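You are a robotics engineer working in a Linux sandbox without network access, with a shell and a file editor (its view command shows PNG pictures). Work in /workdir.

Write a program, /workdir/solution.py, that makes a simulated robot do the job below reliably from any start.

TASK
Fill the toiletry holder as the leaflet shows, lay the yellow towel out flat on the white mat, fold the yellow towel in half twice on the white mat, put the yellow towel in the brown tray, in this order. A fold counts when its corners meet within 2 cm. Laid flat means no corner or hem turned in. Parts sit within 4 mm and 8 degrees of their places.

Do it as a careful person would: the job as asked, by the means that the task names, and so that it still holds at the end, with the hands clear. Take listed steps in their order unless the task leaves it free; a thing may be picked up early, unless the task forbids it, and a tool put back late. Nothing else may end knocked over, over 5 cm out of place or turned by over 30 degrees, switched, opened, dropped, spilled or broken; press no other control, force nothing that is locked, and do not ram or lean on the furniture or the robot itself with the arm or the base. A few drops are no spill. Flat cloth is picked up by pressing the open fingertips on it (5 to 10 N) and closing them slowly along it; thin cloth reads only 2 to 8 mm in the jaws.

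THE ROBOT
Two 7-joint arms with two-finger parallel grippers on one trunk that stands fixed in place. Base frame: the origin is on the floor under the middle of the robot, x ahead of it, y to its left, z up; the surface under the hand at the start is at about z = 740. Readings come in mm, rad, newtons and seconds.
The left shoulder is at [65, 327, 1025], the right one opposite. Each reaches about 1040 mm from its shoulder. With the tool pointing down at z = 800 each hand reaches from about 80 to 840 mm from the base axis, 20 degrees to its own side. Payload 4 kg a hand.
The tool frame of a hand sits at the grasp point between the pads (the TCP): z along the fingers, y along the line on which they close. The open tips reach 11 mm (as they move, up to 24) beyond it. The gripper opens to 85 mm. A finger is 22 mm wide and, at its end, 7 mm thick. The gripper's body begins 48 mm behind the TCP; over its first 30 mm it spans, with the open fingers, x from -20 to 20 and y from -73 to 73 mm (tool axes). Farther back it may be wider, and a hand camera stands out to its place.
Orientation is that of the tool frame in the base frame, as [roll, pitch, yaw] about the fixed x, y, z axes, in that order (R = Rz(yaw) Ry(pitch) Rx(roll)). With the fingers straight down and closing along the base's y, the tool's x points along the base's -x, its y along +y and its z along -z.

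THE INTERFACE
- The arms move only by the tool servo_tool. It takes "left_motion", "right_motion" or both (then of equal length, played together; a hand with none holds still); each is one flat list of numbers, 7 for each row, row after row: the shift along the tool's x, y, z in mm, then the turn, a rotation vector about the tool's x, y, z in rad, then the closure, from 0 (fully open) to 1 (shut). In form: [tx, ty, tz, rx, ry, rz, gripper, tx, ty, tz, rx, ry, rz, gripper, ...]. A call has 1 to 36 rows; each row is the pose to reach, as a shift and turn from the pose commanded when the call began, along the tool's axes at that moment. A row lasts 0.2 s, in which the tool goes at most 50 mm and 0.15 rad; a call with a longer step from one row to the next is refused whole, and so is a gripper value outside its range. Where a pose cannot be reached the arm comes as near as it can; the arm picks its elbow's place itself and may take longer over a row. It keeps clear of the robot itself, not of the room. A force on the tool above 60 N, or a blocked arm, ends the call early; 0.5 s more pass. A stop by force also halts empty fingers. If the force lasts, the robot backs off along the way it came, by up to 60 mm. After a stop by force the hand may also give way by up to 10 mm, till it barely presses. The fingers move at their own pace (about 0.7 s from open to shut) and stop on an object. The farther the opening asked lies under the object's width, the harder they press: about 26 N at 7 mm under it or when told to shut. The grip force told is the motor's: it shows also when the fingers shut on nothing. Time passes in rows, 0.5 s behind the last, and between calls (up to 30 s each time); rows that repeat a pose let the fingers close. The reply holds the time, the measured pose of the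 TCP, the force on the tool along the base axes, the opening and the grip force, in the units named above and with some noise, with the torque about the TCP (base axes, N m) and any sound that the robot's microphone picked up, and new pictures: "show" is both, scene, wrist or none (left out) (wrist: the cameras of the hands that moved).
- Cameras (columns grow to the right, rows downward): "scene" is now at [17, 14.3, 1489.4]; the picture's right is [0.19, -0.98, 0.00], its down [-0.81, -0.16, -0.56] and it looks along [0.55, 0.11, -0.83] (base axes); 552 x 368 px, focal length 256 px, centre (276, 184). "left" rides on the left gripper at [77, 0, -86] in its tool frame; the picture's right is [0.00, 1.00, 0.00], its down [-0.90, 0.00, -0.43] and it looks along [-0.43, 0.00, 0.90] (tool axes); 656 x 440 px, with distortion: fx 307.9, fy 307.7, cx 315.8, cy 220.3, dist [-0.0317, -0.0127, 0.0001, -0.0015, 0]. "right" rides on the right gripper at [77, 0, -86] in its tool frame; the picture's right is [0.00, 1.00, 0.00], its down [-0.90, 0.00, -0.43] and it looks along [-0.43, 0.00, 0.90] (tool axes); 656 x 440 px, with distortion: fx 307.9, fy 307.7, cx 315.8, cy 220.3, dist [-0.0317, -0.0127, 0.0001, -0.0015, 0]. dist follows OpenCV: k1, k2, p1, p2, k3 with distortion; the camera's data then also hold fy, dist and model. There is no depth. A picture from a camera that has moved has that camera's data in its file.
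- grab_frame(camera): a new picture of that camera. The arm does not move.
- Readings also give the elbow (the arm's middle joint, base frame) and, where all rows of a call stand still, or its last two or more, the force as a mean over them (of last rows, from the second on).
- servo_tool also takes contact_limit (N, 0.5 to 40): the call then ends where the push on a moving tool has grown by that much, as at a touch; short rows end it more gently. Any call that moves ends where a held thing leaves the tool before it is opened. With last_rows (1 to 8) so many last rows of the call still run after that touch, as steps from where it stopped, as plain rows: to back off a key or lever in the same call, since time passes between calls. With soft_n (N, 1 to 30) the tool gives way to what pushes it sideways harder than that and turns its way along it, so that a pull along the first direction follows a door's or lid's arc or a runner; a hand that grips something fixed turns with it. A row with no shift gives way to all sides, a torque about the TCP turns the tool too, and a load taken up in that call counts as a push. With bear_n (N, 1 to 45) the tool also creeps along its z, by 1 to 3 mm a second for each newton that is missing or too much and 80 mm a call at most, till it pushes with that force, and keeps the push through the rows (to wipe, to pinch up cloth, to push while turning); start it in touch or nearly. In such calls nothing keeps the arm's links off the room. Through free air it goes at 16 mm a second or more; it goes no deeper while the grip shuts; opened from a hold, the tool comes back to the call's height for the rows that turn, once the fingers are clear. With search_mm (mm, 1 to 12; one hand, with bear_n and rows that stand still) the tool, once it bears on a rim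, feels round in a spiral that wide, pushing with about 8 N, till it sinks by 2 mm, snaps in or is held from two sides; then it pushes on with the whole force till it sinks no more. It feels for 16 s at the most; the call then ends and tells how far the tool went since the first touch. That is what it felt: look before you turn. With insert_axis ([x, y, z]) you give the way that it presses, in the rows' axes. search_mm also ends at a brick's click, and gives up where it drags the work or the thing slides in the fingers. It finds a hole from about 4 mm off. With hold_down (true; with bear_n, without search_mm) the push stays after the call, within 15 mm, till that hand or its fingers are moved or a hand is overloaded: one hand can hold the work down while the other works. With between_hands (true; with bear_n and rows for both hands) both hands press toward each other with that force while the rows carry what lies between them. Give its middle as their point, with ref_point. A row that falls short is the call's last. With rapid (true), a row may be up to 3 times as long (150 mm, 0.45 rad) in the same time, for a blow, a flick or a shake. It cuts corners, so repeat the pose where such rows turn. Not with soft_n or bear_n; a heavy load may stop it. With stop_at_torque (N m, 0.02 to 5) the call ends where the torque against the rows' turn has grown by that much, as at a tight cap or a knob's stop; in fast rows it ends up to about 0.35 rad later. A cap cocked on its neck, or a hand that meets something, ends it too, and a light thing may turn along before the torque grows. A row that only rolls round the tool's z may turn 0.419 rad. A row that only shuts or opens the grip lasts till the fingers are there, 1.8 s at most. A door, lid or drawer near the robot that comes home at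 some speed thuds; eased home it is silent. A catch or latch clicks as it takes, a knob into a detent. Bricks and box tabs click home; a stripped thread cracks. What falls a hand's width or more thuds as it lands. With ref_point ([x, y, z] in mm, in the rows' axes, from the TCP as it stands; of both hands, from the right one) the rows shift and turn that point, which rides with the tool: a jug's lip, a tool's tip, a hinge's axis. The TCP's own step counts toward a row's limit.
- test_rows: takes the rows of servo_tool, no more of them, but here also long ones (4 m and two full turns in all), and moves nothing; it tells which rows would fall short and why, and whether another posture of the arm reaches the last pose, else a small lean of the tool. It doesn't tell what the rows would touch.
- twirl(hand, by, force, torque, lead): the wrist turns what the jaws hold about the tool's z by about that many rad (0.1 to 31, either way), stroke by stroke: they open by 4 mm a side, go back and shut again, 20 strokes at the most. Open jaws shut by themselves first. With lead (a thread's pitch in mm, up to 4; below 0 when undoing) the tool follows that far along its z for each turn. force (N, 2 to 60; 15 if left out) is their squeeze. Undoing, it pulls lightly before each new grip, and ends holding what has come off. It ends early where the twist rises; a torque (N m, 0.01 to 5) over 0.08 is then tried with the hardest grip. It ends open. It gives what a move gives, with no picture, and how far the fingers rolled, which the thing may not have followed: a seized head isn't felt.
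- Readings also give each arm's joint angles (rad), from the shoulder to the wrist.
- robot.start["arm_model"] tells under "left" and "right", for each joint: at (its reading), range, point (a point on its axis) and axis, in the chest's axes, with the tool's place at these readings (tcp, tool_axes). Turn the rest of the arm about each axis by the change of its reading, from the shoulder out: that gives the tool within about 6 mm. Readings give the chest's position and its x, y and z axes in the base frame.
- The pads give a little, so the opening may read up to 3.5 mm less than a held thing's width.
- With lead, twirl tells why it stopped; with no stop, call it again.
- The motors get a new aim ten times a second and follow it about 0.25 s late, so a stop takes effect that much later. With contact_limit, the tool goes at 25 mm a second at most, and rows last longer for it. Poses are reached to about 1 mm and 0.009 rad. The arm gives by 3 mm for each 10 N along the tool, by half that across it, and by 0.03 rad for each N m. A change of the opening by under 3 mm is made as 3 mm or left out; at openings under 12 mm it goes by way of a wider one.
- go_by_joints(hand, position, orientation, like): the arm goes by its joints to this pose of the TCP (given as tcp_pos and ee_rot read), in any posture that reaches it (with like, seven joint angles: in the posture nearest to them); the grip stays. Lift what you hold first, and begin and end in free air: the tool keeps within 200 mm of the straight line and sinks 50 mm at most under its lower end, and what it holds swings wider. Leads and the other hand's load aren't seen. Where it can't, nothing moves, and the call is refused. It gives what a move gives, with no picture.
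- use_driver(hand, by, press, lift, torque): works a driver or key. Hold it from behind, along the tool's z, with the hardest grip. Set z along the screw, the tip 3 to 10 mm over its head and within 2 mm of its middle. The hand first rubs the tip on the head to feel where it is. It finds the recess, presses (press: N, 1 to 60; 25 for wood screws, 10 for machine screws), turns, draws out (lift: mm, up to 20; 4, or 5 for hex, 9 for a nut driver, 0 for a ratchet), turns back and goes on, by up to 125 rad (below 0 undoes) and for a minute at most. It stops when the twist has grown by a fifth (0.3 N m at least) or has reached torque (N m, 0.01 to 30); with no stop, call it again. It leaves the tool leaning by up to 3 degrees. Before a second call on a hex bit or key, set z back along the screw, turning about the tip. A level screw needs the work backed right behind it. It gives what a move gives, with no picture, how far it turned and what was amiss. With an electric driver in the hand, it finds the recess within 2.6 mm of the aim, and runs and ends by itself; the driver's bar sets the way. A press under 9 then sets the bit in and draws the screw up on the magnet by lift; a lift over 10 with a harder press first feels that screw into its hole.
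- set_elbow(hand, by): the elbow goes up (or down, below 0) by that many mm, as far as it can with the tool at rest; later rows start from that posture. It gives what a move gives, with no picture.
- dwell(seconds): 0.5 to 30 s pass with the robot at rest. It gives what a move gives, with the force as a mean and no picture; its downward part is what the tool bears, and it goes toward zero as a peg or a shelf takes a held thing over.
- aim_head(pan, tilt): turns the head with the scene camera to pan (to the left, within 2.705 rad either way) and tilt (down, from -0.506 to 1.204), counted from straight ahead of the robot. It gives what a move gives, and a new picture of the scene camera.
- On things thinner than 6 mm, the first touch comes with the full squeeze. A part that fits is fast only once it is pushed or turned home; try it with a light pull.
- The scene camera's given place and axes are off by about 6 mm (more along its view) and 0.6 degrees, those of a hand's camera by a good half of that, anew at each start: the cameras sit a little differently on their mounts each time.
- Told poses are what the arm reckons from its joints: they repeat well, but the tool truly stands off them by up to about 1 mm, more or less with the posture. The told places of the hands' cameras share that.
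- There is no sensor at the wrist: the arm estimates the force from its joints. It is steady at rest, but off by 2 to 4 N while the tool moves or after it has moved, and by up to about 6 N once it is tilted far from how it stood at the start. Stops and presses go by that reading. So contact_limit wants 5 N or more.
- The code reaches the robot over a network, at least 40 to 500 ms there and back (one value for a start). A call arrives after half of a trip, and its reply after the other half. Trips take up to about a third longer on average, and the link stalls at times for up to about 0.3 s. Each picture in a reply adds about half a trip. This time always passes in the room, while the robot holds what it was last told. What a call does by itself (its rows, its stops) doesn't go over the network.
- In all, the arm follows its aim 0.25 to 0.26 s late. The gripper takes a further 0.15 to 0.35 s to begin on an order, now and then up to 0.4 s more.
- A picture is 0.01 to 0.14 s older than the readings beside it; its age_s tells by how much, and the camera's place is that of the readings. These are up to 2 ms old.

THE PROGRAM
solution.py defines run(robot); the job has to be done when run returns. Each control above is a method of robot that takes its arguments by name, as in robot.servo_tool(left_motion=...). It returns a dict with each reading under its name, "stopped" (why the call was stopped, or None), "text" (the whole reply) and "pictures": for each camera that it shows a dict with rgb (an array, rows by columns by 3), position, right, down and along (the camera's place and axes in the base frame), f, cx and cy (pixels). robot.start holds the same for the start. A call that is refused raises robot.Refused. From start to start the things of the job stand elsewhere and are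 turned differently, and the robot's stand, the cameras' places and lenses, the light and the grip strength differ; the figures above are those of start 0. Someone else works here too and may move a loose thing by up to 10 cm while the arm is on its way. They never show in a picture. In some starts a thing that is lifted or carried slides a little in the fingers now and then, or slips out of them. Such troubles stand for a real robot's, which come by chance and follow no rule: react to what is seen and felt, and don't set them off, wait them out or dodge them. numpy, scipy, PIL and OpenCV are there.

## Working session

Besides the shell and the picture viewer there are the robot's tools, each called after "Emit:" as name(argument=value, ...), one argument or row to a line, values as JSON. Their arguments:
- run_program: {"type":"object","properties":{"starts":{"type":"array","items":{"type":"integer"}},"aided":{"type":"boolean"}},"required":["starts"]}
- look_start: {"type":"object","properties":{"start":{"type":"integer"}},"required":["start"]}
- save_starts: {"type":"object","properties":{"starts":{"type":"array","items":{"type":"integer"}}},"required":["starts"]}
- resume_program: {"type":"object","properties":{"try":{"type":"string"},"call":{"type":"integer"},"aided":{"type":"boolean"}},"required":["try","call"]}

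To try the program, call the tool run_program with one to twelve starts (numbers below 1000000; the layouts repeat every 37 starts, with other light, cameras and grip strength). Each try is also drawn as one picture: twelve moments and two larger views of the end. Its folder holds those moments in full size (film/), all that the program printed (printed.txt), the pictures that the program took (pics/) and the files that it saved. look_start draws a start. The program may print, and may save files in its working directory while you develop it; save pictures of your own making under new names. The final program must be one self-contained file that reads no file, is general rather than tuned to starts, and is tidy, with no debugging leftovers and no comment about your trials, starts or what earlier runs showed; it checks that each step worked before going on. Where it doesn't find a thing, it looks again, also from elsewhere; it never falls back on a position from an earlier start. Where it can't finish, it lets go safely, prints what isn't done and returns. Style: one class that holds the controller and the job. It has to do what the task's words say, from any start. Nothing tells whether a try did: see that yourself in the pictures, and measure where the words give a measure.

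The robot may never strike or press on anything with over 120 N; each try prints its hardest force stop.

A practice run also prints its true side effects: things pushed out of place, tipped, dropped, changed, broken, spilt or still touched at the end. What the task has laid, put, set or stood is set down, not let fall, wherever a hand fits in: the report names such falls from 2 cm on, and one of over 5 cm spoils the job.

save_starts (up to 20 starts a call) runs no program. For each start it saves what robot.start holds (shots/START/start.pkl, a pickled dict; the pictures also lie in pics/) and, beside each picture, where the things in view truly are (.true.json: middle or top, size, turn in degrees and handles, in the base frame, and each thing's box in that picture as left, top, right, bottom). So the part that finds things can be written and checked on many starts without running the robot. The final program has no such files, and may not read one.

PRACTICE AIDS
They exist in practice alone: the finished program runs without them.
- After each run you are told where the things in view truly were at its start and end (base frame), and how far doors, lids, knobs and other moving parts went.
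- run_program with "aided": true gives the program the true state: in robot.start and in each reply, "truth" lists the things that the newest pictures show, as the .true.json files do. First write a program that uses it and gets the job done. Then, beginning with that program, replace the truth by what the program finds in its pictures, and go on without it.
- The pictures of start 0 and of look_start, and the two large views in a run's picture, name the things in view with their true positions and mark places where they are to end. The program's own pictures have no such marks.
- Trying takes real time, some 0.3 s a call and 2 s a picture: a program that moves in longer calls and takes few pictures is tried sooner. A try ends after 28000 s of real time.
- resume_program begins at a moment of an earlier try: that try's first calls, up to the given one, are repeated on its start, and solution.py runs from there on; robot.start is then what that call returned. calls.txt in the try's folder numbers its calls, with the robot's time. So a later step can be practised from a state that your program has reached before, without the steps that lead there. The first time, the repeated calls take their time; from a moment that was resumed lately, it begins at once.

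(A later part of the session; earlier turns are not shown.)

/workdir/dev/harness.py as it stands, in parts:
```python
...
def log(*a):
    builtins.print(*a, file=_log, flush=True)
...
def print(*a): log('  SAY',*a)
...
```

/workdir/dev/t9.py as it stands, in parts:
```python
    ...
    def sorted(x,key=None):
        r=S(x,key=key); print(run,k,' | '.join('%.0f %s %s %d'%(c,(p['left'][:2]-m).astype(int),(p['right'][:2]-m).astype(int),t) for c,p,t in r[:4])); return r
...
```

```bash
cd /workdir; cat > dev/f1.py <<'EOF'
# per fold: measured goal corners against the true ones, and the result
import re,sys,glob,numpy as np
for f in sorted(sum([glob.glob(f'/workdir/runs/{r}*/log.txt') for r in sys.argv[2:]],[])):
    T=None; C=[]; k=int(sys.argv[1]); prev=None
    for l in open(f):
        if 'TOWEL' in l: T=np.array(eval(l[l.index('['):l.rindex(']')+1]))
        if 'CORNER' in l: C.append((np.array(eval(l[l.index('['):])),T))
        if 'OUT from' in l:
            st=l.split('folds')[1].split()[0]
            if prev and prev[0]==str(k-1) and len(C)==2:
                T0=prev[1]; 
                if k==1:
                    o=np.argsort(T0[:,1]); top=sorted(o[2:],key=lambda i:-T0[i,0]); bot=sorted(o[:2],key=lambda i:-T0[i,0]); e=T0[bot[0],:2]-T0[bot[1],:2]; e=e/np.linalg.norm(e); A=np.array([e,[-e[1],e[0]]]).T
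                    r=lambda v:'%3d,%3d'%tuple((v[:2]@A).round())
                    print(f.split('/')[-2][9:],'rot %3d'%np.degrees(np.arctan2(e[1],e[0])),'order',[int(i) for i in top+bot],' '.join('| start %s seen %s slid %s => %s z%d'%(r(T0[t]-T0[b]),r(c-Tc[b,:2]),r(T[b]-Tc[b]),r(T[t]-T[b]),T[t,2]-T[b,2]) for t,b,(c,Tc) in zip(top,bot,C)))
                else:
                    o=np.argsort(T0[:,0]); top=sorted(o[:2],key=lambda i:T0[i,2]); bot=sorted(o[2:],key=lambda i:T0[i,2]); e=T0[bot[0],:2]-T0[top[0],:2]; e=e/np.linalg.norm(e); A=np.array([e,[-e[1],e[0]]]).T
                    r=lambda v:'%3d,%3d'%tuple((v[:2]@A).round()); c,Tc=C[1]; b=bot[0]
                    print(f.split('/')[-2][9:],'rot %3d'%np.degrees(np.arctan2(e[1],e[0])),'Nb=%d'%top[0],'near',r(T0[top[1]]-T0[top[0]]),'far',r(T0[bot[1]]-T0[b]),'seen',r(c-Tc[b,:2]),'seen-Ft',r(c-Tc[bot[1],:2]),'slid',r(T[b]-Tc[b]),'=> Ft',r(T[bot[1]]-T[b]),'Nt',r(T[top[1]]-T[b]),'Nb',r(T[top[0]]-T[b]),'z',T[top[0],2]-T[b,2])
            prev=(st,T); C=[]
EOF
python3 dev/f1.py 1 076; python3 dev/f1.py 2 076
```

```text
19 rot   0 order [3, 0, 2, 1] | start   8,277 seen   0, -1 slid   0, -3 =>   7,  7 z19 | start   0,292 seen   0,  0 slid  -2,  0 =>  15,  8 z9
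19 rot   1 order [0, 3, 1, 2] | start  13,284 seen   0, -3 slid   2,  0 =>   9, -2 z7 | start  11,290 seen  -1,  0 slid   0, -3 =>  13,  0 z14
22 rot  -4 order [2, 3, 1, 0] | start  -6,292 seen   1, -1 slid   0, -4 =>   8,  1 z8 | start   0,282 seen  -3, -2 slid  -2, -4 =>  15,  2 z16
22 rot   1 order [0, 3, 1, 2] | start   7,288 seen  -1, -1 slid   0,  0 =>  11,  7 z17 | start   2,282 seen  -4, -2 slid  -1, -5 =>  13,  0 z16
23 rot   0 order [2, 3, 1, 0] | start  -3,291 seen   0,  0 slid   0,  1 =>  11, -1 z8 | start  -2,278 seen  -1, -1 slid  -2, -3 =>  15,  3 z16
23 rot   0 order [2, 1, 3, 0] | start   0,291 seen   0, -3 slid   1, -4 =>   7, -1 z11 | start  -3,276 seen  -1, -2 slid   0, -2 =>  16,  2 z7
25 rot   1 order [1, 2, 0, 3] | start  -9,283 seen   0,  0 slid  -1, -3 =>   4,  7 z17 | start  -1,290 seen  -2, -1 slid   0,  3 =>  16, -4 z14
25 rot   0 order [3, 2, 0, 1] | start  -3,279 seen   0, -1 slid  -1, -7 =>   6,  6 z10 | start  -1,291 seen  -4, -4 slid  -2,  4 =>  15, -8 z6
27 rot   0 order [2, 3, 1, 0] | start  -3,292 seen  -1, -4 slid  -1, -2 =>   7, -2 z8 | start   3,283 seen  -1, -1 slid  -1, -1 =>  14,  0 z12
27 rot   2 order [0, 3, 1, 2] | start  10,279 seen   0, -3 slid   2, -3 =>   7,  1 z12 | start  14,292 seen  -2, -1 slid   0, -3 =>  15, -2 z15
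29 rot   0 order [2, 3, 1, 0] | start  -2,291 seen   0, -1 slid  -2, -8 =>  11,  7 z17 | start  -3,280 seen  -2, -2 slid  -1, -2 =>  17,  0 z16
29 rot   4 order [0, 3, 1, 2] | start   3,278 seen   0, -2 slid   1, -2 =>   4,  2 z9 | start   8,290 seen  -3, -2 slid  -1, -1 =>  16, -2 z15
33 rot   0 order [2, 3, 1, 0] | start   5,292 seen  -1, -2 slid  -1, -4 =>  12,  0 z8 | start   7,284 seen  -2, -1 slid  -1, -3 =>  16,  1 z15
33 rot   1 order [0, 3, 1, 2] | start  13,283 seen   0,  0 slid   1, -4 =>  10,  1 z10 | start   9,290 seen  -2, -1 slid  -1,  0 =>  13, -2 z15
36 rot   0 order [2, 3, 1, 0] | start   2,291 seen   0, -1 slid  -1, -3 =>   9,  1 z9 | start   5,285 seen  -2, -1 slid   0, -4 =>  17,  3 z13
36 rot   0 order [1, 0, 2, 3] | start  14,275 seen   4,  0 slid   8, -5 =>   9,  7 z12 | start  -1,289 seen  -2, -2 slid   1, -4 =>   9,  0 z18
36 rot  -2 order [1, 2, 0, 3] | start -11,290 seen  -1, -1 slid   1, -5 =>   5,  7 z12 | start  -9,282 seen  -3, -3 slid   1, -5 =>  13,  9 z19
41 rot   0 order [2, 3, 1, 0] | start   1,292 seen  -1, -1 slid  -2, -3 =>  12,  1 z7 | start   1,283 seen  -2, -2 slid   1, -4 =>  12,  2 z15
41 rot   1 order [0, 3, 1, 2] | start  11,278 seen   0, -1 slid   1, -4 =>   8,  4 z15 | start  13,291 seen  -4, -3 slid   1, -4 =>  15, -2 z14
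45 rot   1 order [2, 3, 1, 0] | start  -3,292 seen   0, -2 slid  -1, -4 =>  14,  0 z7 | start  -4,283 seen  -2, -3 slid  -2, -1 =>  15, -5 z15
45 rot  -1 order [1, 0, 2, 3] | start  -5,291 seen   0, -2 slid  -1, -8 =>  12,  2 z12 | start -10,283 seen  -4, -4 slid   0, -1 =>  10,-16 z10
46 rot   0 order [3, 0, 2, 1] | start   2,279 seen   1, -1 slid  -1, -5 =>  13,  5 z15 | start  -1,292 seen  -2, -1 slid   5,-12 =>   8,-15 z7
46 rot   2 order [2, 1, 3, 0] | start  14,282 seen   1, -1 slid  -2, -2 =>  10,  2 z13 | start  16,290 seen  -3, -1 slid  -1,  3 =>  17,  2 z12
19 rot  -1 Nb=1 near  15,  8 far   7,  7 seen   2,  2 seen-Ft  -3, -7 slid  -2,  0 => Ft   7,  3 Nt   8, -3 Nb  -5, -7 z 29
19 rot   1 Nb=2 near  13,  0 far   9, -2 seen  15,  6 seen-Ft   7,  7 slid   3,  0 => Ft   8, -2 Nt   7,  2 Nb -16,  5 z 25
22 rot  -2 Nb=0 near  15,  2 far   8,  0 seen  11,  5 seen-Ft   4,  5 slid   3, -1 => Ft   8, -1 Nt  10,  0 Nb   4,  0 z 26
22 rot   3 Nb=2 near  13, -1 far  11,  6 seen  20, 16 seen-Ft   9, 10 slid   6,  3 => Ft  14, -1 Nt  15,  0 Nb  12,  8 z 25
23 rot   0 Nb=0 near  15,  3 far  11, -1 seen  16,  4 seen-Ft   5,  4 slid   6, -1 => Ft  10,  0 Nt  11,  0 Nb   2, -5 z 24
23 rot   0 Nb=0 near  16,  2 far   7, -1 seen  14,  6 seen-Ft   7,  5 slid   3,  0 => Ft   7,  0 Nt   7, -6 Nb   2,-10 z 24
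25 rot   0 Nb=3 near  16, -4 far   4,  7 seen   1, -1 seen-Ft  -4,-11 slid  11,  4 => Ft   6,  7 Nt  -8, -3 Nb -14,  4 z 28
25 rot  -3 Nb=1 near  15, -7 far   6,  6 seen   1, -1 seen-Ft  -5, -9 slid  -5, -1 => Ft   7,  7 Nt  -6, -1 Nb -10,  9 z 21
27 rot   0 Nb=0 near  14,  0 far   7, -2 seen  14,  3 seen-Ft   7,  4 slid   8,  0 => Ft   8, -1 Nt  11, -3 Nb   3, -6 z 24
27 rot   1 Nb=2 near  15, -1 far   7,  1 seen  14,  9 seen-Ft   7,  7 slid  -1, -1 => Ft   7, -2 Nt   5, -3 Nb -17,  2 z 19
29 rot   0 Nb=0 near  17,  0 far  11,  7 seen  21, 15 seen-Ft  10,  7 slid  10,  4 => Ft  12,  6 Nt  14,  1 Nb   6, -2 z 26
29 rot   3 Nb=2 near  16, -2 far   4,  2 seen  11,  8 seen-Ft   6,  5 slid  -2,  0 => Ft   6,  4 Nt  -4,  1 Nb -11, 14 z 21
33 rot   1 Nb=0 near  16,  1 far  12,  0 seen  16,  2 seen-Ft   4,  2 slid   4, -2 => Ft  10, -1 Nt  10,  0 Nb   5,  2 z 24
33 rot   0 Nb=2 near  13, -2 far  10,  1 seen  16,  4 seen-Ft   5,  3 slid   0,  2 => Ft  10,  0 Nt   7,  1 Nb  -9,  7 z 18
36 rot   1 Nb=0 near  17,  3 far   9,  1 seen  15,  4 seen-Ft   7,  2 slid  10,  7 => Ft   9,  2 Nt   9,  2 Nb   0, -2 z 29
36 rot  -1 Nb=3 near   9,  0 far   9,  7 seen  18, 14 seen-Ft  10,  6 slid   3,  2 => Ft   8,  6 Nt  17, -2 Nb   9,  3 z 25
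36 rot  -1 Nb=3 near  13,  9 far   5,  7 seen   2, -1 seen-Ft  -3,-10 slid   2,  0 => Ft   6,  6 Nt -10, -1 Nb -23, -4 z 25
41 rot   2 Nb=0 near  12,  2 far  12,  1 seen  15,  3 seen-Ft   3,  2 slid   8,  3 => Ft  12,  1 Nt  12,  3 Nb  -8,  6 z 19
41 rot   0 Nb=2 near  15, -2 far   8,  4 seen  15, 11 seen-Ft   7,  6 slid  10,  5 => Ft   9,  3 Nt   7,  1 Nb  -1,  4 z 26
45 rot   1 Nb=0 near  15, -6 far  14,  0 seen  18,  2 seen-Ft   5,  2 slid  -3, -2 => Ft  13, -1 Nt  11,  5 Nb   4, 22 z 24
45 rot  -2 Nb=3 near  11,-16 far  12,  2 seen  20,  9 seen-Ft   7,  5 slid  -1,  0 => Ft  13,  0 Nt   9, -3 Nb   2, 12 z 21
46 rot   1 Nb=1 near   8,-15 far  13,  5 seen  19, 13 seen-Ft   7,  6 slid   2,  1 => Ft  12,  3 Nt  29, -5 Nb  18, 23 z 26
46 rot   0 Nb=0 near  17,  3 far  10,  2 seen  16, 11 seen-Ft   7,  6 slid   6,  1 => Ft   9,  2 Nt  13,  0 Nb   4,-10 z 26
```

```bash
cd /workdir && cat dev/x_u.py; for d in runs/06[4-9]* runs/07[0-4]*; do echo "$(basename $d) $(grep -h -E "^NAME=" $d/solution.py | cut -c1-190)"; grep -h -E "REL" $d/log.txt | tail -1 | cut -c1-150; done
```

```text
TRACE=[]
def TT(j): return np.array(j.robot.truth['yellow towel']['own_corners'])
def rel(j,o,tag):
    m,ax,sd=j.box(o); T=TT(j)[ORDER]; D=np.linalg.norm(T[:,None,:2]-T[:,:2],axis=2).max()
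    log('  REL',tag,'box',sd.round(),'area %.3f'%(j.area(o)/290**2),((T[1:,:2]-T[0,:2])@ax.T).round().astype(int).tolist(),(T[:,2]-740).astype(int).tolist(),'max %.0f'%D,'mid',((m-j.seen['tray']['place'][:2])@ax.T).round())
def transfer(j,outline,s0=-25,aside=12,W=76,shift=-12,path=(),lift=125,press=None,k=1,sink=0):
    def stage(s, z, lean, opening=0.0):
        point = middle + s * way - aside * across(way)
        return {"right": np.array([*point, TABLE + z, bearing(way) - 90, *(lean * way), opening])}
    def say(tag):
        T=TT(j)[ORDER]; p=j.pose('right')
        log('  TRC',tag,'w%.0f z%.0f'%(j.width('right'),p[2]-740),p[4:6].round(),'F%.0f'%j.state['right_ft_force'][2],np.c_[(T[:,:2]-p[:2])@np.array([way,across(way)]).T,T[:,2]-740].round().astype(int).tolist())
    middle, (way, _), _ = j.box(outline)
    j.make_room("right")
    j.pinch(stage(s0, 14, 0, W), outline, way, 16); s1=s0+(W-20)/2; say('pinch')
    j.haul([stage(s1, lift, 0)], step=20)
    middle, way = j.seen["tray"]["place"][:2], heading(wrap(bearing(j.seen["tray"]["turn"][:, 0]), 90))
    s1+=shift
    j.haul([stage(s1+path[0][0], lift, path[0][2])], step=18); say('hang')
    j.haul([stage(s1+s,z,l) for s,z,l in path], step=14); say('land')
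    if press:
        for a,b in ((18,50),(50,84)): j.work_jaws({'right':[a,a,*np.linspace(a,b,8),b,b]},k*way,bear_n=press)
    else:
        p=j.pose('right'); os_=[16,*np.linspace(16,W+2,12),W+2,W+2]
        j.play({'right':[j.changed(p,[*(k*way*(16-o)/2),0.3*(i%2)-sink*(o/78)**2],opening=o) for i,o in enumerate(os_)]})
    say('open')
    j.carry([{'right':j.changed(j.pose('right'),z=900)}],step=20); j.towel=middle
def main(j):
    global ORDER
    o=j.view_towel(); ORDER=np.argsort(TT(j)[:,2]); rel(j,o,'before')
    transfer(j,o,**P); rel(j,j.view_towel(),'after '+NAME)
064_start2 NAME='A'; P=dict(path=((88,105,10),(72,82,10),(42,58,10),(14,35,5),(0,23,0),(0,19,0)))
  REL after A box [146. 157.] area 0.221 [[6, 9], [14, 6], [-6, 6]] [8, 14, 18, 34] max 21 mid [ 6. -1.]
065_start2 NAME='B'; P=dict(s0=10,aside=20,shift=0,path=((-100,85,25),(-85,66,25),(-20,50,25),(14,46,25),(8,33,12),(0,23,0),(0,19,0)))
  REL after B box [155. 155.] area 0.253 [[-5, -1], [-3, -6], [-24, -9]] [8, 15, 20, 33] max 26 mid [ 6. -6.]
066_start2 NAME='C'; P=dict(s0=10,aside=20,shift=0,k=0.8,path=((-100,85,25),(-85,66,25),(-20,50,25),(14,46,25),(8,33,12),(0,23,0),(0,18,0)))
  REL after C box [139. 159.] area 0.239 [[2, 4], [11, -1], [-1, 0]] [8, 14, 18, 35] max 12 mid [25. -1.]
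067_start2 NAME='D'; P=dict(s0=2,aside=30,shift=0,k=0.8,path=((-95,80,25),(-80,60,25),(-20,50,25),(18,48,25),(10,35,12),(0,23,0),(0,18,0)))
  REL after D box [137. 159.] area 0.194 [[4, -1], [14, -9], [7, -7]] [8, 13, 12, 32] max 16 mid [35.  1.]
068_start2 NAME='E'; P=dict(s0=10,aside=20,shift=-10,k=0.8,sink=11,path=((-95,85,25),(-80,66,25),(-20,50,25),(14,46,25),(8,33,12),(0,23,0),(0,19,0)))
  REL after E box [129. 160.] area 0.197 [[-2, 1], [5, -4], [-2, -3]] [8, 14, 18, 32] max 8 mid [32. -4.]
069_start2 NAME='F'; P=dict(s0=10,aside=20,shift=-6,k=0.8,sink=6,path=((-85,85,25),(-75,58,25),(-35,37,25),(4,34,22),(0,19,0)))
  REL after F box [147. 160.] area 0.248 [[37, 11], [43, 1], [29, -2]] [8, 8, 13, 30] max 43 mid [14. -6.]
070_start2 NAME='G'; P=dict(s0=14,W=66,aside=20,shift=-6,k=0.8,sink=6,path=((-85,85,25),(-75,62,25),(-35,39,25),(4,34,22),(0,19,0)))
  REL after G box [157. 159.] area 0.268 [[11, -14], [12, -23], [2, -22]] [8, 8, 11, 28] max 26 mid [-1. -2.]
071_start2 NAME='H'; P=dict(s0=12,W=76,aside=32,shift=-8,k=0.8,sink=6,path=((-75,85,42),(-70,60,42),(-35,39,42),(6,37,42),(0,19,0)))
  REL after H box [157. 161.] area 0.263 [[1, 3], [3, -3], [-13, -2]] [8, 14, 19, 33] max 16 mid [14. -3.]
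072_start2 NAME='I'; P=dict(s0=13,W=70,aside=40,shift=-8,k=0.8,sink=6,path=((-75,85,35),(-70,62,35),(-35,41,35),(6,39,35),(0,19,0)))
  REL after I box [142. 157.] area 0.247 [[28, 8], [34, 0], [26, 1]] [8, 10, 13, 36] max 34 mid [21. -1.]
073_start2 NAME='J'; P=dict(s0=18,W=68,aside=18,shift=-10,k=0.7,sink=5,path=((-75,90,42),(-70,70,42),(-30,48,42),(12,46,42),(4,32,25),(0,19,0)))
  REL after J box [137. 156.] area 0.230 [[-1, 0], [5, -5], [0, -4]] [8, 18, 21, 40] max 8 mid [ 25. -10.]
074_start2 NAME='K'; P=dict(s0=-20,W=72,aside=35,shift=-8,k=0.8,sink=8,path=((88,105,10),(72,82,10),(42,58,10),(14,35,5),(0,23,0),(0,19,0)))
  REL after K box [164. 158.] area 0.266 [[-10, -1], [-4, -4], [-22, -1]] [8, 15, 20, 34] max 22 mid [17. -6.]
```

```bash
cd /workdir && wc -l src/*.py && cat dev/mk.sh && cat src/a_head.py src/b_motion.py
```

```text
  114 src/a_head.py
  164 src/b_motion.py
  284 src/c_vision.py
  401 src/d_holder.py
   87 src/e_sight.py
  163 src/f_cloth.py
   48 src/g_fold.py
   59 src/h_tray.py
   85 src/z_run.py
 1405 total
#!/bin/bash
# mk.sh [experiment file] : build solution.py ; without argument the clean program
cd /workdir
if [ -z "$1" ]; then cat src/*.py > solution.py; else cat src/*.py $1 dev/harness.py > solution.py; fi
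python3 -m py_compile solution.py && wc -l solution.py
python3 dev/smoke.py
"""Fill the toiletry holder, then spread the towel on the mat, fold it twice and put it in the tray.

Lengths are in mm and angles in degrees. A hand's pose is [x, y, z, yaw, lean x, lean y, opening]:
the place of its shut fingertips, the bearing of its camera, and the way the fingers lean from
straight down.
"""
from itertools import permutations

import cv2
import numpy as np
from scipy.ndimage import gaussian_filter1d, maximum_filter1d
from scipy.optimize import least_squares
from scipy.spatial.transform import Rotation

HANDS = ("left", "right")
SHOULDER = {"left": np.array([60.0, 330.0, 1025.0]), "right": np.array([60.0, -330.0, 1025.0])}
FULL_OPENING = 85.3
TIP = 24.0  # from the TCP to the shut fingertips
CAMERA = np.array([77.0, 0.0, -86.0 - TIP])  # from the shut fingertips, in the tool's axes
UP = np.array([0.0, 0.0, 1.0])
# The hand as balls [x, y, z, radius] about the shut fingertips; those of a finger ride on its pad.
FINGER_BALLS = np.array([[x, y, z, r] for x in (-7, 7)
                         for y, z, r in ((3.5, -4, 4), (8, -22, 6), (17, -38, 8), (24, -52, 8))], float)
BODY_BALLS = np.array([[0, 48, -88, 18], [0, 15, -95, 22], [0, 10, -125, 36], [0, 0, -170, 48], [0, 0, -230, 48],
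                       [50, 10, -135, 20], [82, 12, -118, 19], [82, 32, -118, 19]], float)
DIRECTIONS = np.array([d / np.linalg.norm(d) for d in np.mgrid[-2:3, -2:3, -2:3].reshape(3, -1).T if d.any()])

TABLE = 740.0
TABLE_RGB = np.array([0.37, 0.48, 0.487])  # in white light
TOWEL = 290.0
HOLDER_SIZE = (176.0, 112.0, 28.0)
RECESS_DEPTH = 20.0
SOAP_SIZE = (50.0, 20.0, 45.0)
MAT_SIZE = (340.0, 350.0, 2.0)
TRAY_SIZE = (215.0, 215.0, 24.0)
BOTTLE_RINGS = (((13, -43), (16, -39), (16, 15), (15, 19), (12.5, 23)), ((11.75, 23), (11.75, 43)))
LABEL = 22.0

# The leaflet's steps, with each part's place in the holder as seen from above.
LEAFLET = {"orange": (-54, 28), "green": (0, 28), "blue": (54, 28),
           "purple": (-54, -28), "red": (0, -28), "soap": (54, -28)}
BOTTLES = [name for name in LEAFLET if name != "soap"]

# Hue, its tolerance, least and most saturation, least brightness.
COLOURS = {"orange": (22, 8, 0.36, 1, 0.3), "green": (112, 28, 0.15, 1, 0.2), "blue": (218, 13, 0.27, 1, 0.2),
           "purple": (293, 30, 0.13, 1, 0.2), "red": (2, 10, 0.31, 1, 0.2), "soap": (0, 17, 0.07, 0.31, 0.36),
           "holder": (38, 8, 0.22, 0.6, 0.3), "tray": (20, 12, 0.2, 0.55, 0.15), "mat": (0, 180, 0, 0.09, 0.5),
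           "towel": (43, 13, 0.3, 1, 0.2)}


class Setback(Exception):
    """A step did not come out as it should."""


def unit(v):
    return np.asarray(v, float) / max(np.linalg.norm(v), 1e-9)


def heading(angle):
    return np.array([np.cos(np.radians(angle)), np.sin(np.radians(angle))])


def bearing(v):
    return np.degrees(np.arctan2(v[1], v[0]))


def across(v):
    return np.array([-v[1], v[0]])


def wrap(angle, period=360.0):
    return (angle + period / 2) % period - period / 2


def turn(rotation_vector):
    return Rotation.from_rotvec(np.radians(rotation_vector)).as_matrix()


def frame(pose):
    """The tool's axes at a pose."""
    return turn([pose[5], -pose[4], 0]) @ turn(pose[3] * UP) @ np.diag([1.0, -1.0, -1.0])


def ring(radius, z, count=36):
    return np.array([[*(radius * heading(a)), z] for a in np.arange(count) * 360 / count])


def rounded_box(size, radius, flat=False):
    """Points whose hull is a box with round edges; with flat, only its upright edges are round."""
    corners = np.array([[x, y, z] for x in (-1, 1) for y in (-1, 1) for z in (-1, 1)])
    inner = np.array(size) / 2 - radius * np.array([1, 1, 0 if flat else 1])
    levels = (0,) if flat else (-1, -0.7, 0, 0.7, 1)
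    ball = np.vstack([ring(radius * np.sqrt(1 - s * s), radius * s, 8) for s in levels])
    return ((corners * inner)[:, None] + ball).reshape(-1, 3)


class Job:
    def __init__(self, robot):
        self.robot = robot
        self.state = dict(robot.start)
        self.opening = {h: FULL_OPENING for h in HANDS}
        self.gain = {}
        self.mount = {camera: np.zeros(6) for camera in (*HANDS, "scene")}
        self.seen = {}
        self.filled = []
        self.held = None
        self.towel = None
        self.pinched = {}
        self.tried = []
        self.shapes = {name: [np.vstack([ring(*r) for r in part]) for part in BOTTLE_RINGS] for name in BOTTLES}
        self.shapes.update(soap=[rounded_box(SOAP_SIZE, 2.5)], holder=[rounded_box(HOLDER_SIZE, 2, True)],
                           mat=[rounded_box(MAT_SIZE, 12, True)], tray=[rounded_box(TRAY_SIZE, 10, True)])
        self.extents = {name: [(part @ DIRECTIONS.T).max(0) for part in parts] for name, parts in self.shapes.items()}

    # ---------------------------------------------------------------- arms

    def pose(self, hand):
        axes = Rotation.from_euler("xyz", self.state[hand + "_ee_rot"]).as_matrix()
        return self.pose_at(hand, self.state[hand + "_tcp_pos"] + TIP * axes[:, 2], axes, self.opening[hand])

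    @staticmethod
    def pose_at(hand, tips, axes, opening):
        lean = unit(axes[:2, 2]) * np.degrees(np.arccos(np.clip(-axes[2, 2], -1, 1)))
        yaw = bearing(turn([-lean[1], lean[0], 0]) @ axes[:, 0])
        outward = bearing(tips - SHOULDER[hand])
        return np.array([*tips, outward + wrap(yaw - outward), *lean, opening])

    @staticmethod
    def changed(pose, shift=(0, 0, 0), z=None, opening=None):
        pose = np.array(pose, float)
        pose[:3] += shift
        pose[2] = pose[2] if z is None else z
        pose[6] = pose[6] if opening is None else opening
        return pose

    def width(self, hand):
        return self.state[hand + "_gripper_width"]

    @staticmethod
    def slack(hand, pose):
        """Roughly how far, in mm, a pose lies inside what the arm reaches with its elbow up."""
        upper_arm, forearm, wrist_to_tips = 420.8, 314.4, 309.5 + TIP
        fingers = frame(pose)[:, 2]
        wrist = pose[:3] - wrist_to_tips * fingers - SHOULDER[hand]
        span = np.linalg.norm(wrist)
        if not 270 < span < 705:
            return min(705 - span, span - 270)
        slope = np.arcsin(wrist[2] / span) - np.arccos((span ** 2 + forearm ** 2 - upper_arm ** 2) / (2 * span * forearm))
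        bend = np.degrees(np.arccos(np.append(unit(wrist[:2]) * np.cos(slope), np.sin(slope)) @ fingers))
        roll = abs(pose[3] - bearing(wrist))
        return min(705 - span, span - 270, 3 * (108 - bend), 3 * (152 - roll))

    @staticmethod
    def balls(pose):
        """Balls that cover a hand at this pose: their centres, their radii, and which lie behind the fingertips."""
        half = np.vstack([FINGER_BALLS + [0, pose[6] / 2, 0, 0], BODY_BALLS])
        balls = np.vstack([half, half * [1, -1, 1, 1]])
        return pose[:3] + balls[:, :3] @ frame(pose).T, balls[:, 3], balls[:, 2] < -30

    def clearance(self, pose, ignore=(), fingertips=True):
        """The least gap between a hand at this pose, with or without its fingertips, and the things on the table."""
        centres, radii, behind = self.balls(pose)
        gaps = [(centres[:, 2] - radii - TABLE)[behind].min()]
        for name, thing in self.seen.items():
            if name not in ignore and name != "mat":
                along = (centres - thing["place"]) @ thing["turn"] @ DIRECTIONS.T
                gaps += [((along - extent).max(1) - radii)[behind | fingertips].min() for extent in self.extents[name]]
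        return min(gaps)

    def arrange(self, poses, pinching=False):
        """The hands' poses, leaning as far as their reach, each other and the things on the table demand.

        Each keeps the height of its lowest edge. Hands that are to pinch keep their two fingertips
        level with each other as far as they can.
        """
        def dip(pose):
            return abs(frame(pose)[2, :2]) @ [11, pose[6] / 2 + 7]

        def leaned(x):
            new = {}
            for (hand, pose), (along, aside) in zip(poses.items(), x.reshape(-1, 2)):
                lean = along * heading(pose[3]) + aside * heading(pose[3] + 90) / (6 if pinching else 1)
                lowest_edge = 7 * np.tanh(along / 15) * heading(pose[3]) * pinching
                new[hand] = pose + [*lowest_edge, 0, 0, *lean, 0]
                new[hand][2] += dip(new[hand]) - dip(pose)
            return new

        def misfit(x):
            new = leaned(x)
            room = [self.slack(hand, pose) - 8 for hand, pose in new.items()]
            room += [(self.clearance(pose, fingertips=False) - 10) / 2 for pose in new.values()]
            if len(new) == 2:
                (left, left_radii, _), (right, right_radii, _) = map(self.balls, new.values())
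                room.append((np.linalg.norm(left[:, None] - right, axis=2) - left_radii[:, None] - right_radii).min() - 16)
            return np.append(0.12 * x, np.minimum(room, 0))

        return leaned(least_squares(misfit, np.zeros(2 * len(poses)), x_scale=20, max_nfev=15, ftol=1e-3).x)

    def within_reach(self, hand, pose):
        """The pose, leaning toward or away from the shoulder as far as the reach demands."""
        outward = unit((pose[:3] - SHOULDER[hand])[:2])
        options = [np.array(pose) + [0, 0, 0, 0, *(lean * outward), 0] for lean in sorted(range(-30, 61), key=abs)]
        return max(options, key=lambda option: min(self.slack(hand, option), 0))

    def motion(self, hand, poses):
        """Poses as the flat list of rows that the robot takes."""
        now = self.pose(hand)
        axes = frame(now)
        return [float(v) for pose in poses for v in (
            *(pose[:3] - TIP * frame(pose)[:, 2] - now[:3] + TIP * axes[:, 2]) @ axes,
            *Rotation.from_matrix(axes.T @ frame(pose)).as_rotvec(), np.clip(1 - pose[6] / FULL_OPENING, 0, 1))]

    def play(self, rows, **options):
        """Run rows of poses, one list for each hand. Returns why they ended early, or None."""
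        for first in range(0, len(next(iter(rows.values()))), 36):
            part = {hand: poses[first:first + 36] for hand, poses in rows.items()}
            reply = self.robot.servo_tool(**{hand + "_motion": self.motion(hand, part[hand]) for hand in part}, **options)
            self.state.update(reply)
            self.opening.update({hand: poses[-1][6] for hand, poses in part.items()})
            miss = max(np.linalg.norm(self.pose(hand)[:6] - poses[-1][:6]) for hand, poses in part.items())
            if reply["stopped"] or ("out of reach" in reply["text"] and miss > 4):
                return reply["stopped"] or "out of reach"
        return None

    def follow(self, paths, step=42, rest=1, **options):
        """Take the hands in step through their lists of poses. Returns why they ended early, or None."""
        rows = {hand: [self.pose(hand)] for hand in paths}
        for goals in zip(*paths.values()):
            legs = [np.asarray(goal, float) - rows[hand][-1] for hand, goal in zip(paths, goals)]
            count = int(max(max(np.linalg.norm(leg[:3]) / step, np.linalg.norm(leg[3:6]) / 7) for leg in legs)) + 1
            for hand, leg in zip(paths, legs):
                rows[hand] += [rows[hand][-1] + leg * (i + 1) / count for i in range(count)]
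        return self.play({hand: poses[1:] + poses[-1:] * rest for hand, poses in rows.items()}, **options)

    def move(self, paths, **options):
        """Follow paths that nothing should get in the way of."""
        stopped = self.follow(paths, **options)
        if stopped:
            raise Setback(f"a move ended early: {stopped}")

    def travel(self, hand, goal, height=925):
        """Go to a pose by way of a height at which the hand clears what stands on the table."""
        now = self.pose(hand)
        level = max(height, min(now[2], goal[2]))
        up = [self.within_reach(hand, self.changed(now, z=level))] if now[2] < level - 5 else []
        over = [self.within_reach(hand, self.changed(goal, z=level))] if goal[2] < level - 5 else []
        self.move({hand: up + over + [goal]})

    def set_opening(self, hand, opening):
        self.play({hand: [self.changed(self.pose(hand), opening=opening)] * 3})

    def take_posture(self, hand):
        """Bring an arm, elbow up, to the pose from which it works."""
        side = 1 if hand == "left" else -1
        orientation = Rotation.from_matrix(frame([0, 0, 0, 90 * side, 0, 0])).as_euler("xyz").tolist()
        for x, y, z in ((450, 330, 1050), (480, 420, 1100), (520, 260, 1020)):
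            try:
                return self.state.update(self.robot.go_by_joints(
                    hand=hand, position=[x, y * side, z], orientation=orientation, like=[0, 0.4, 0, 1.5, 0, 1.2, -1.57]))
            except self.robot.Refused:
                continue
        raise Setback(f"the {hand} arm cannot take its posture")

    def over(self, hand, point, height, yaw, lean=(0, 0)):
        """A pose with the hand's camera at a height above a point, which it sees clear of the fingers."""
        aside = max(0.22 - unit(lean) @ heading(yaw) * np.tan(np.radians(np.linalg.norm(lean))), 0) * (height - TABLE)
        pose = np.array([*(point[:2] + aside * heading(yaw)), height, yaw, *lean, self.opening[hand]], float)
        return self.changed(pose, -frame(pose) @ CAMERA)

    def vantage(self, hand, point, height):
        """A pose from which the hand's camera sees a wide field round a point, clear of the fingers."""
        for lean in range(12, 50, 2):
            aside = np.tan(np.radians(12 - lean)) * (height - TABLE)
            pose = np.array([point[0] + aside, point[1], height, 0, lean, 0, FULL_OPENING * (self.opening[hand] > 0)])
            pose = self.changed(pose, -frame(pose) @ CAMERA)
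            if self.slack(hand, pose) > 8:
                break
        return pose
```

```bash
cd /workdir && cat src/e_sight.py src/f_cloth.py
```

```text
    # ---------------------------------------------------------------- seeing the towel

    def silhouette(self, view, near, within=280):
        """The towel's outline on the table, counter-clockwise with a point each mm, or None if it is not in view."""
        h, s, _ = np.moveaxis(view["hsv"], -1, 0)
        yellow = self.likeness(view, "towel") * (abs(wrap(h - COLOURS["towel"][0])) < 2 * COLOURS["towel"][1])
        core = self.mask(view, "towel") & (s > 0.38)
        if "holder" in self.seen:
            holder = self.seen["holder"]
            block = holder["place"] + rounded_box(np.add(HOLDER_SIZE, 8), 1, True) @ holder["turn"].T
            cover = np.zeros(core.shape, np.uint8)
            cv2.fillConvexPoly(cover, cv2.convexHull(self.project(view, block).round().astype(np.int32)), 1)
            yellow, core = yellow * (cover == 0), core & (cover == 0)
        half, level = 480, TABLE + 6
        yellow, core = (self.from_above(view, image, near, half, level, 1) for image in (yellow, core))
        _, labels = cv2.connectedComponents(cv2.erode(np.uint8(core > 0.5), np.ones((7, 7))))
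        weights = np.bincount(labels[half - within:half + within, half - within:half + within].ravel())[1:]
        if not weights.size or weights.max() < 0.06 * within ** 2:
            return None
        core = labels == weights.argmax() + 1
        cloth = (yellow > 0.42 * np.median(yellow[core])) & (cv2.dilate(np.uint8(core), np.ones((31, 31))) > 0)
        contours, _ = cv2.findContours(cv2.morphologyEx(np.uint8(cloth), cv2.MORPH_OPEN, np.ones((3, 3))),
                                       cv2.RETR_EXTERNAL, cv2.CHAIN_APPROX_NONE)
        contour = max(contours, key=cv2.contourArea)
        contour = contour[::1 if cv2.contourArea(contour, True) > 0 else -1, 0] + (np.array(near[:2]) - half)
        closed = gaussian_filter1d(contour, 1.5, axis=0, mode="wrap")[[*range(len(contour)), 0]]
        run = np.append(0, np.linalg.norm(np.diff(closed, axis=0), axis=1).cumsum())
        return np.array([np.interp(np.arange(run[-1]), run, coordinate) for coordinate in closed.T]).T

    @staticmethod
    def area(outline):
        return cv2.contourArea(outline.astype(np.float32))

    @staticmethod
    def box(outline):
        """The middle, axes and side lengths of the least rectangle round an outline; the first axis is nearest x."""
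        angle = wrap(cv2.minAreaRect(outline.astype(np.float32))[2], 90)
        axes = np.array([heading(angle), heading(angle + 90)])
        local = outline @ axes.T
        return (local.min(0) + local.max(0)) / 2 @ axes, axes, np.ptp(local, axis=0)

    def corners(self, outline):
        """The corners of a squarish outline: near right, far right, far left, near left."""
        axes = self.box(outline)[1]
        diagonals = np.array([[-1, -1], [1, -1], [1, 1], [-1, 1]]) @ axes
        return outline[(outline @ diagonals.T).argmax(0)] + 1.5 * diagonals

    @staticmethod
    def tips(outline):
        """The outline's pointed places, each with how far it is from a clean right angle."""
        def bend(arm):
            back, ahead = outline - np.roll(outline, arm, 0), np.roll(outline, -arm, 0) - outline
            return wrap(bearing(ahead.T) - bearing(back.T))

        sharp = bend(14)
        peaks = np.flatnonzero((sharp > 40) & (sharp == maximum_filter1d(sharp, 31, mode="wrap")))
        return peaks, (abs(sharp - 85) + abs(bend(40) - 88))[peaks] / 2

    def view_towel(self):
        """Look at the towel from high above, following it if it has been moved. Returns its outline."""
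        mat = self.seen["mat"]["place"][:2]
        elsewhere = [mat + offset for offset in ((-70, -380), (0, 0), (150, -330), (0, -650), (0, 300))]
        for _ in range(9):
            if self.towel is None and not elsewhere:
                break
            near = elsewhere.pop(0) if self.towel is None else self.towel
            hand = "left" if near[1] > -100 else "right"
            self.make_room(hand)
            self.travel(hand, self.vantage(hand, near, 1200))
            outline = self.silhouette(self.look(hand), near)
            self.towel = None if outline is None else self.box(outline)[0]
            if outline is not None and np.linalg.norm(self.towel - near) < 45:
                return outline
        raise Setback("the towel is not to be seen")

    def lies_as_seen(self, view, outline, point):
        """Whether a close view shows the towel's edge near a point where the outline has it."""
        distance = np.linalg.norm(outline - point[:2], axis=1)
        near = distance < distance.min() + 50
        inward = across((np.roll(outline, -3, 0) - np.roll(outline, 3, 0)).T).T[near] / 6
        agreed = []
        for depth in (8, -8):
            points = np.c_[outline[near] + depth * inward, np.full(near.sum(), TABLE + 6)]
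            yellow = self.sample(self.mask(view, "towel"), self.project(view, points)[None])[0] > 0.5
            agreed += list((yellow == (depth > 0))[~self.hidden(view, "towel", points)])
        return len(agreed) < 20 or np.mean(agreed) > 0.75

    # ---------------------------------------------------------------- handling cloth

    def carry(self, stages, **options):
        """Take the hands in step through stages, each a pose for each hand. Returns why they ended early, or None."""
        stages = [self.arrange(stage) for stage in stages]
        return self.follow({hand: [stage[hand] for stage in stages] for hand in stages[0]}, **options)

    def can_carry(self, stages):
        """Whether the two arms get through the stages."""
        stages = [self.arrange(stage) for stage in stages]
        motions = {hand + "_motion": self.motion(hand, [stage[hand] for stage in stages]) for hand in HANDS}
        try:
            return "fall short" not in self.robot.test_rows(**motions)["text"]
        except self.robot.Refused:
            return False

    def holding(self):
        """The hands that have cloth between their fingers."""
        return [hand for hand in self.pinched if self.opening[hand] == 0 and self.width(hand) > 1.5]

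    def haul(self, stages, one_is_enough=False, **options):
        """Carry cloth through stages."""
        stopped = self.carry(stages, **options)
        if stopped and one_is_enough and len(self.holding()) == 1:
            stopped = self.carry(stages, **options)
        if stopped or len(self.holding()) < (1 if one_is_enough else len(self.pinched)):
            raise Setback(f"the towel has not come along: {stopped or 'the fingers are empty'}")

    def work_jaws(self, openings, still=(0, 0), sink=0, **options):
        """Take the jaws through lists of openings, while the finger on the side still stays in its place.

        The fingertips rise as they open; sink is how far the hands follow them down by full opening.
        Returns why the rows ended early, or None.
        """
        def row(hand, i):
            opening = openings[hand][i]
            # A slight rise and fall keeps the rows from waiting for the fingers.
            rise = 0.3 * (i % 2) - sink * (opening / FULL_OPENING) ** 2
            return self.changed(self.pose(hand), [*np.multiply(still, (openings[hand][0] - opening) / 2), rise], opening=opening)

        return self.play({hand: [row(hand, i) for i in range(len(openings[hand]))] for hand in openings}, **options)

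    def pinch(self, grips, outline, still=(0, 0), ridge=4):
        """Press the open fingertips on the cloth and close them slowly along it."""
        self.pinched = grips = self.arrange(grips, pinching=True)
        if self.carry([{hand: self.changed(grip, z=z) for hand, grip in grips.items()} for z in (900, 815)]):
            raise Setback("the hands cannot get at the towel")
        for hand, grip in grips.items():
            if not self.lies_as_seen(self.look(hand), outline, grip):
                raise Setback("the towel has moved")
        self.move({hand: [self.changed(grip, 24 * UP)] for hand, grip in grips.items()}, step=20, rest=0)
        self.follow({hand: [grip] for hand, grip in grips.items()}, step=5, contact_limit=7)
        for _ in range(3):
            starts = {hand: min(self.width(hand), grip[6]) for hand, grip in grips.items()}
            count = int(max(max(starts.values()) - ridge - 9, 0) / 3.6) + 1
            if not self.work_jaws({hand: [start] * 3 + [*np.linspace(start, min(start, ridge + 9), count)] + [ridge] * 3
                                   for hand, start in starts.items()}, still, bear_n=8):
                break
        self.play({hand: [self.changed(self.pose(hand), opening=0)] * 3 for hand in grips})
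        for _ in range(2):  # jaws that have stalled on the ridge of cloth grip firmly from a fresh start
            weak = [hand for hand in self.holding() if self.state[hand + "_grip_force"] < 12]
            if weak:
                self.work_jaws({hand: [12] * 3 + [0] * 4 for hand in weak})
        if len(self.holding()) < len(grips):
            raise Setback("missed the towel")

    def let_go(self):
        """Lay what the hands hold of the towel back where they took it, open them and rise."""
        holding = self.holding()
        if holding:
            self.carry([{hand: self.changed(self.pinched[hand], 40 * UP, opening=0) for hand in holding}], step=20)
        if holding:
            self.carry([{hand: self.changed(self.pose(hand), z=TABLE + 10) for hand in holding}], step=5, contact_limit=8)
        self.work_jaws({hand: [np.clip(self.width(hand) + 30, self.opening[hand], FULL_OPENING)] * 4 for hand in HANDS})
        self.carry([{hand: self.changed(self.pose(hand), z=max(self.pose(hand)[2], 900)) for hand in HANDS}])

    # ---------------------------------------------------------------- spreading the towel

    def towel_place(self):
        """Where the middle of the flat towel is to lie."""
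        mat = self.seen["mat"]["place"]
        return mat[:2] + [np.interp(mat[0], (530, 630), (-1, -11)), np.clip(self.room_on_mat() - TOWEL / 2 - 30, -30, -12)]

    def hems(self, outline):
        """Ways to lift the towel, the likeliest to unfold it first.

        Each is two pinches on the ends of what looks like a hem, and the way along x in which the
        cloth is to trail when it is laid down.
        """
        def pinch_at(corner, way):
            side = np.roll(outline, -corner, 0)[way * np.arange(8, 69, 10)]
            inward = unit(side[4] - side[0])
            kink = np.ptp(wrap(bearing(np.diff(side, axis=0).T) - bearing(inward)))
            point = side[2] + np.interp(spread, (0, 0.2), (6, 11)) * way * across(inward)
            used = sum(np.linalg.norm(outline[corner] - place) < 60 for place in self.tried[-4:])
            on_tray = self.lies_on(point, "tray", np.add(TRAY_SIZE, 30))
            return np.append(point, bearing(inward)), kink / 3 + 15 * used + 40 * on_tray

        tips = dict(zip(*self.tips(outline)))
        for direction in np.array([heading(angle) for angle in range(0, 360, 45)]):
            if all(np.linalg.norm(outline[(outline @ direction).argmax()] - outline[tip]) > 50 for tip in tips):
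                tips[(outline @ direction).argmax()] = 50
        spread = max(self.area(outline) / TOWEL ** 2 - 0.45, 0)
        options = []
        for first, second in permutations(tips, 2):
            (left, left_flaw), (right, right_flaw) = pinch_at(first, -1), pinch_at(second, 1)
            length = np.linalg.norm(outline[second] - outline[first])
            inward = across(unit(outline[second] - outline[first]))
            if np.linalg.norm(left[:2] - right[:2]) > 65 and length < TOWEL + 20:
                bulge = ((outline[first] - outline) @ inward).max()
                whole = abs(length - TOWEL + 5) < 13 and max(tips[first], tips[second]) < 12 and bulge < 10
                cost = (tips[first] + tips[second] + left_flaw + right_flaw + spread * max(TOWEL - 10 - length, 0)
                        + bulge / 3 + abs(wrap(np.array([left[2], right[2]]) - bearing(inward))).sum() / 8 - 25 * whole)
                options += [(cost + abs(bearing(trail * inward)) / 15, dict(zip(HANDS[::trail], (left, right))), trail)
                            for trail in (1, -1) if abs(bearing(trail * inward)) < 125]
        return [option[1:] for option in sorted(options, key=lambda option: option[0])]

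    def spread(self, outline):
        """Lift the towel by two corners, draw the hem taut, and lay the towel down on the mat."""
        def abreast(middle, z, apart, swing=0.0, lean=0.0, opening=0.0):
            return {hand: np.array([*(middle + side * apart / 2 * heading(90 + swing * wrap(bearing(hem) - 90))), z,
                                    yaws[hand] + swing * (grips[hand][3] - yaws[hand]), lean, 0, opening])
                    for hand, side in zip(HANDS, (1, -1))}

        def at(s, z, apart, opening=0.0):
            """The hands at a distance from where the held hem is to lie."""
            lean = np.interp(z, (775, 995), (0, 28)) * (trail > 0)
            return abreast(self.towel_place() + [trail * (s - TOWEL / 2 - 7), 0], z, apart, 0, lean, opening)

        for pinches, trail in self.hems(outline)[:8]:
            grips, yaws = {}, {}
            for hand, side in zip(HANDS, (1, -1)):
                point, swing = pinches[hand][:2], wrap(pinches[hand][2] - bearing([trail, 0]))
                roll = 90 * side + swing - bearing(point - SHOULDER[hand][:2])
                yaws[hand] = 90 * side * (1 if abs(roll) < 140 else -1)
                grips[hand] = np.array([*point, TABLE + 4, yaws[hand] + swing, 0, 0, 40])
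            hem, start = grips["left"][:2] - grips["right"][:2], (grips["left"][:2] + grips["right"][:2]) / 2
            apart = min(np.linalg.norm(hem) - 4, TOWEL - 30)
            goal = self.towel_place() + [68 * trail, 0]
            lift = [{hand: self.changed(grip, z=800, opening=0) for hand, grip in grips.items()},
                    *(abreast(start + share * (goal - start), z, apart, swing)
                      for share, z, swing in ((0, 870, 0.9), (0.15, 940, 0.55), (0.5, 1020, 0.1))), at(220, 1040, apart)]
            if self.can_carry([{hand: self.changed(grip, z=900) for hand, grip in grips.items()}, grips, *lift]):
                break
        else:
            raise Setback("the arms cannot get at a hem of the towel")
        self.tried += [grip[:2] for grip in grips.values()]
        self.pinch(grips, outline)
        self.haul(lift[:1], step=20)
        self.haul(lift[1:], True, step=36)
        if apart < TOWEL - 45 and len(self.holding()) == 2:
            self.carry([at(220, 1040, TOWEL - 16)], step=4, contact_limit=6)
            apart = np.linalg.norm(self.pose("left")[:2] - self.pose("right")[:2]) - 6
        self.haul([at(s, z, apart) for s, z in ((310, 1025), (305, 995), (270, 970), (175, 890), (95, 810), (54, 775))],
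                  True, step=30, rest=0)
        self.haul([at(s, z, apart) for s, z in ((57, 760), (63, 747))], True, step=10, rest=0)
        # As they open, the outer fingers smooth the hem out.
        self.carry([*(at(63 - 5 * i, 745, apart, 10 * i) for i in range(1, 6)), *(at(33, z, apart, 50) for z in (745, 775))],
                   rest=0)
        self.carry([{hand: self.changed(self.pose(hand), z=900) for hand in HANDS}])
        self.tried = [pose[:2] for pose in at(15, 0, apart).values()]
        self.towel = self.towel_place()
```

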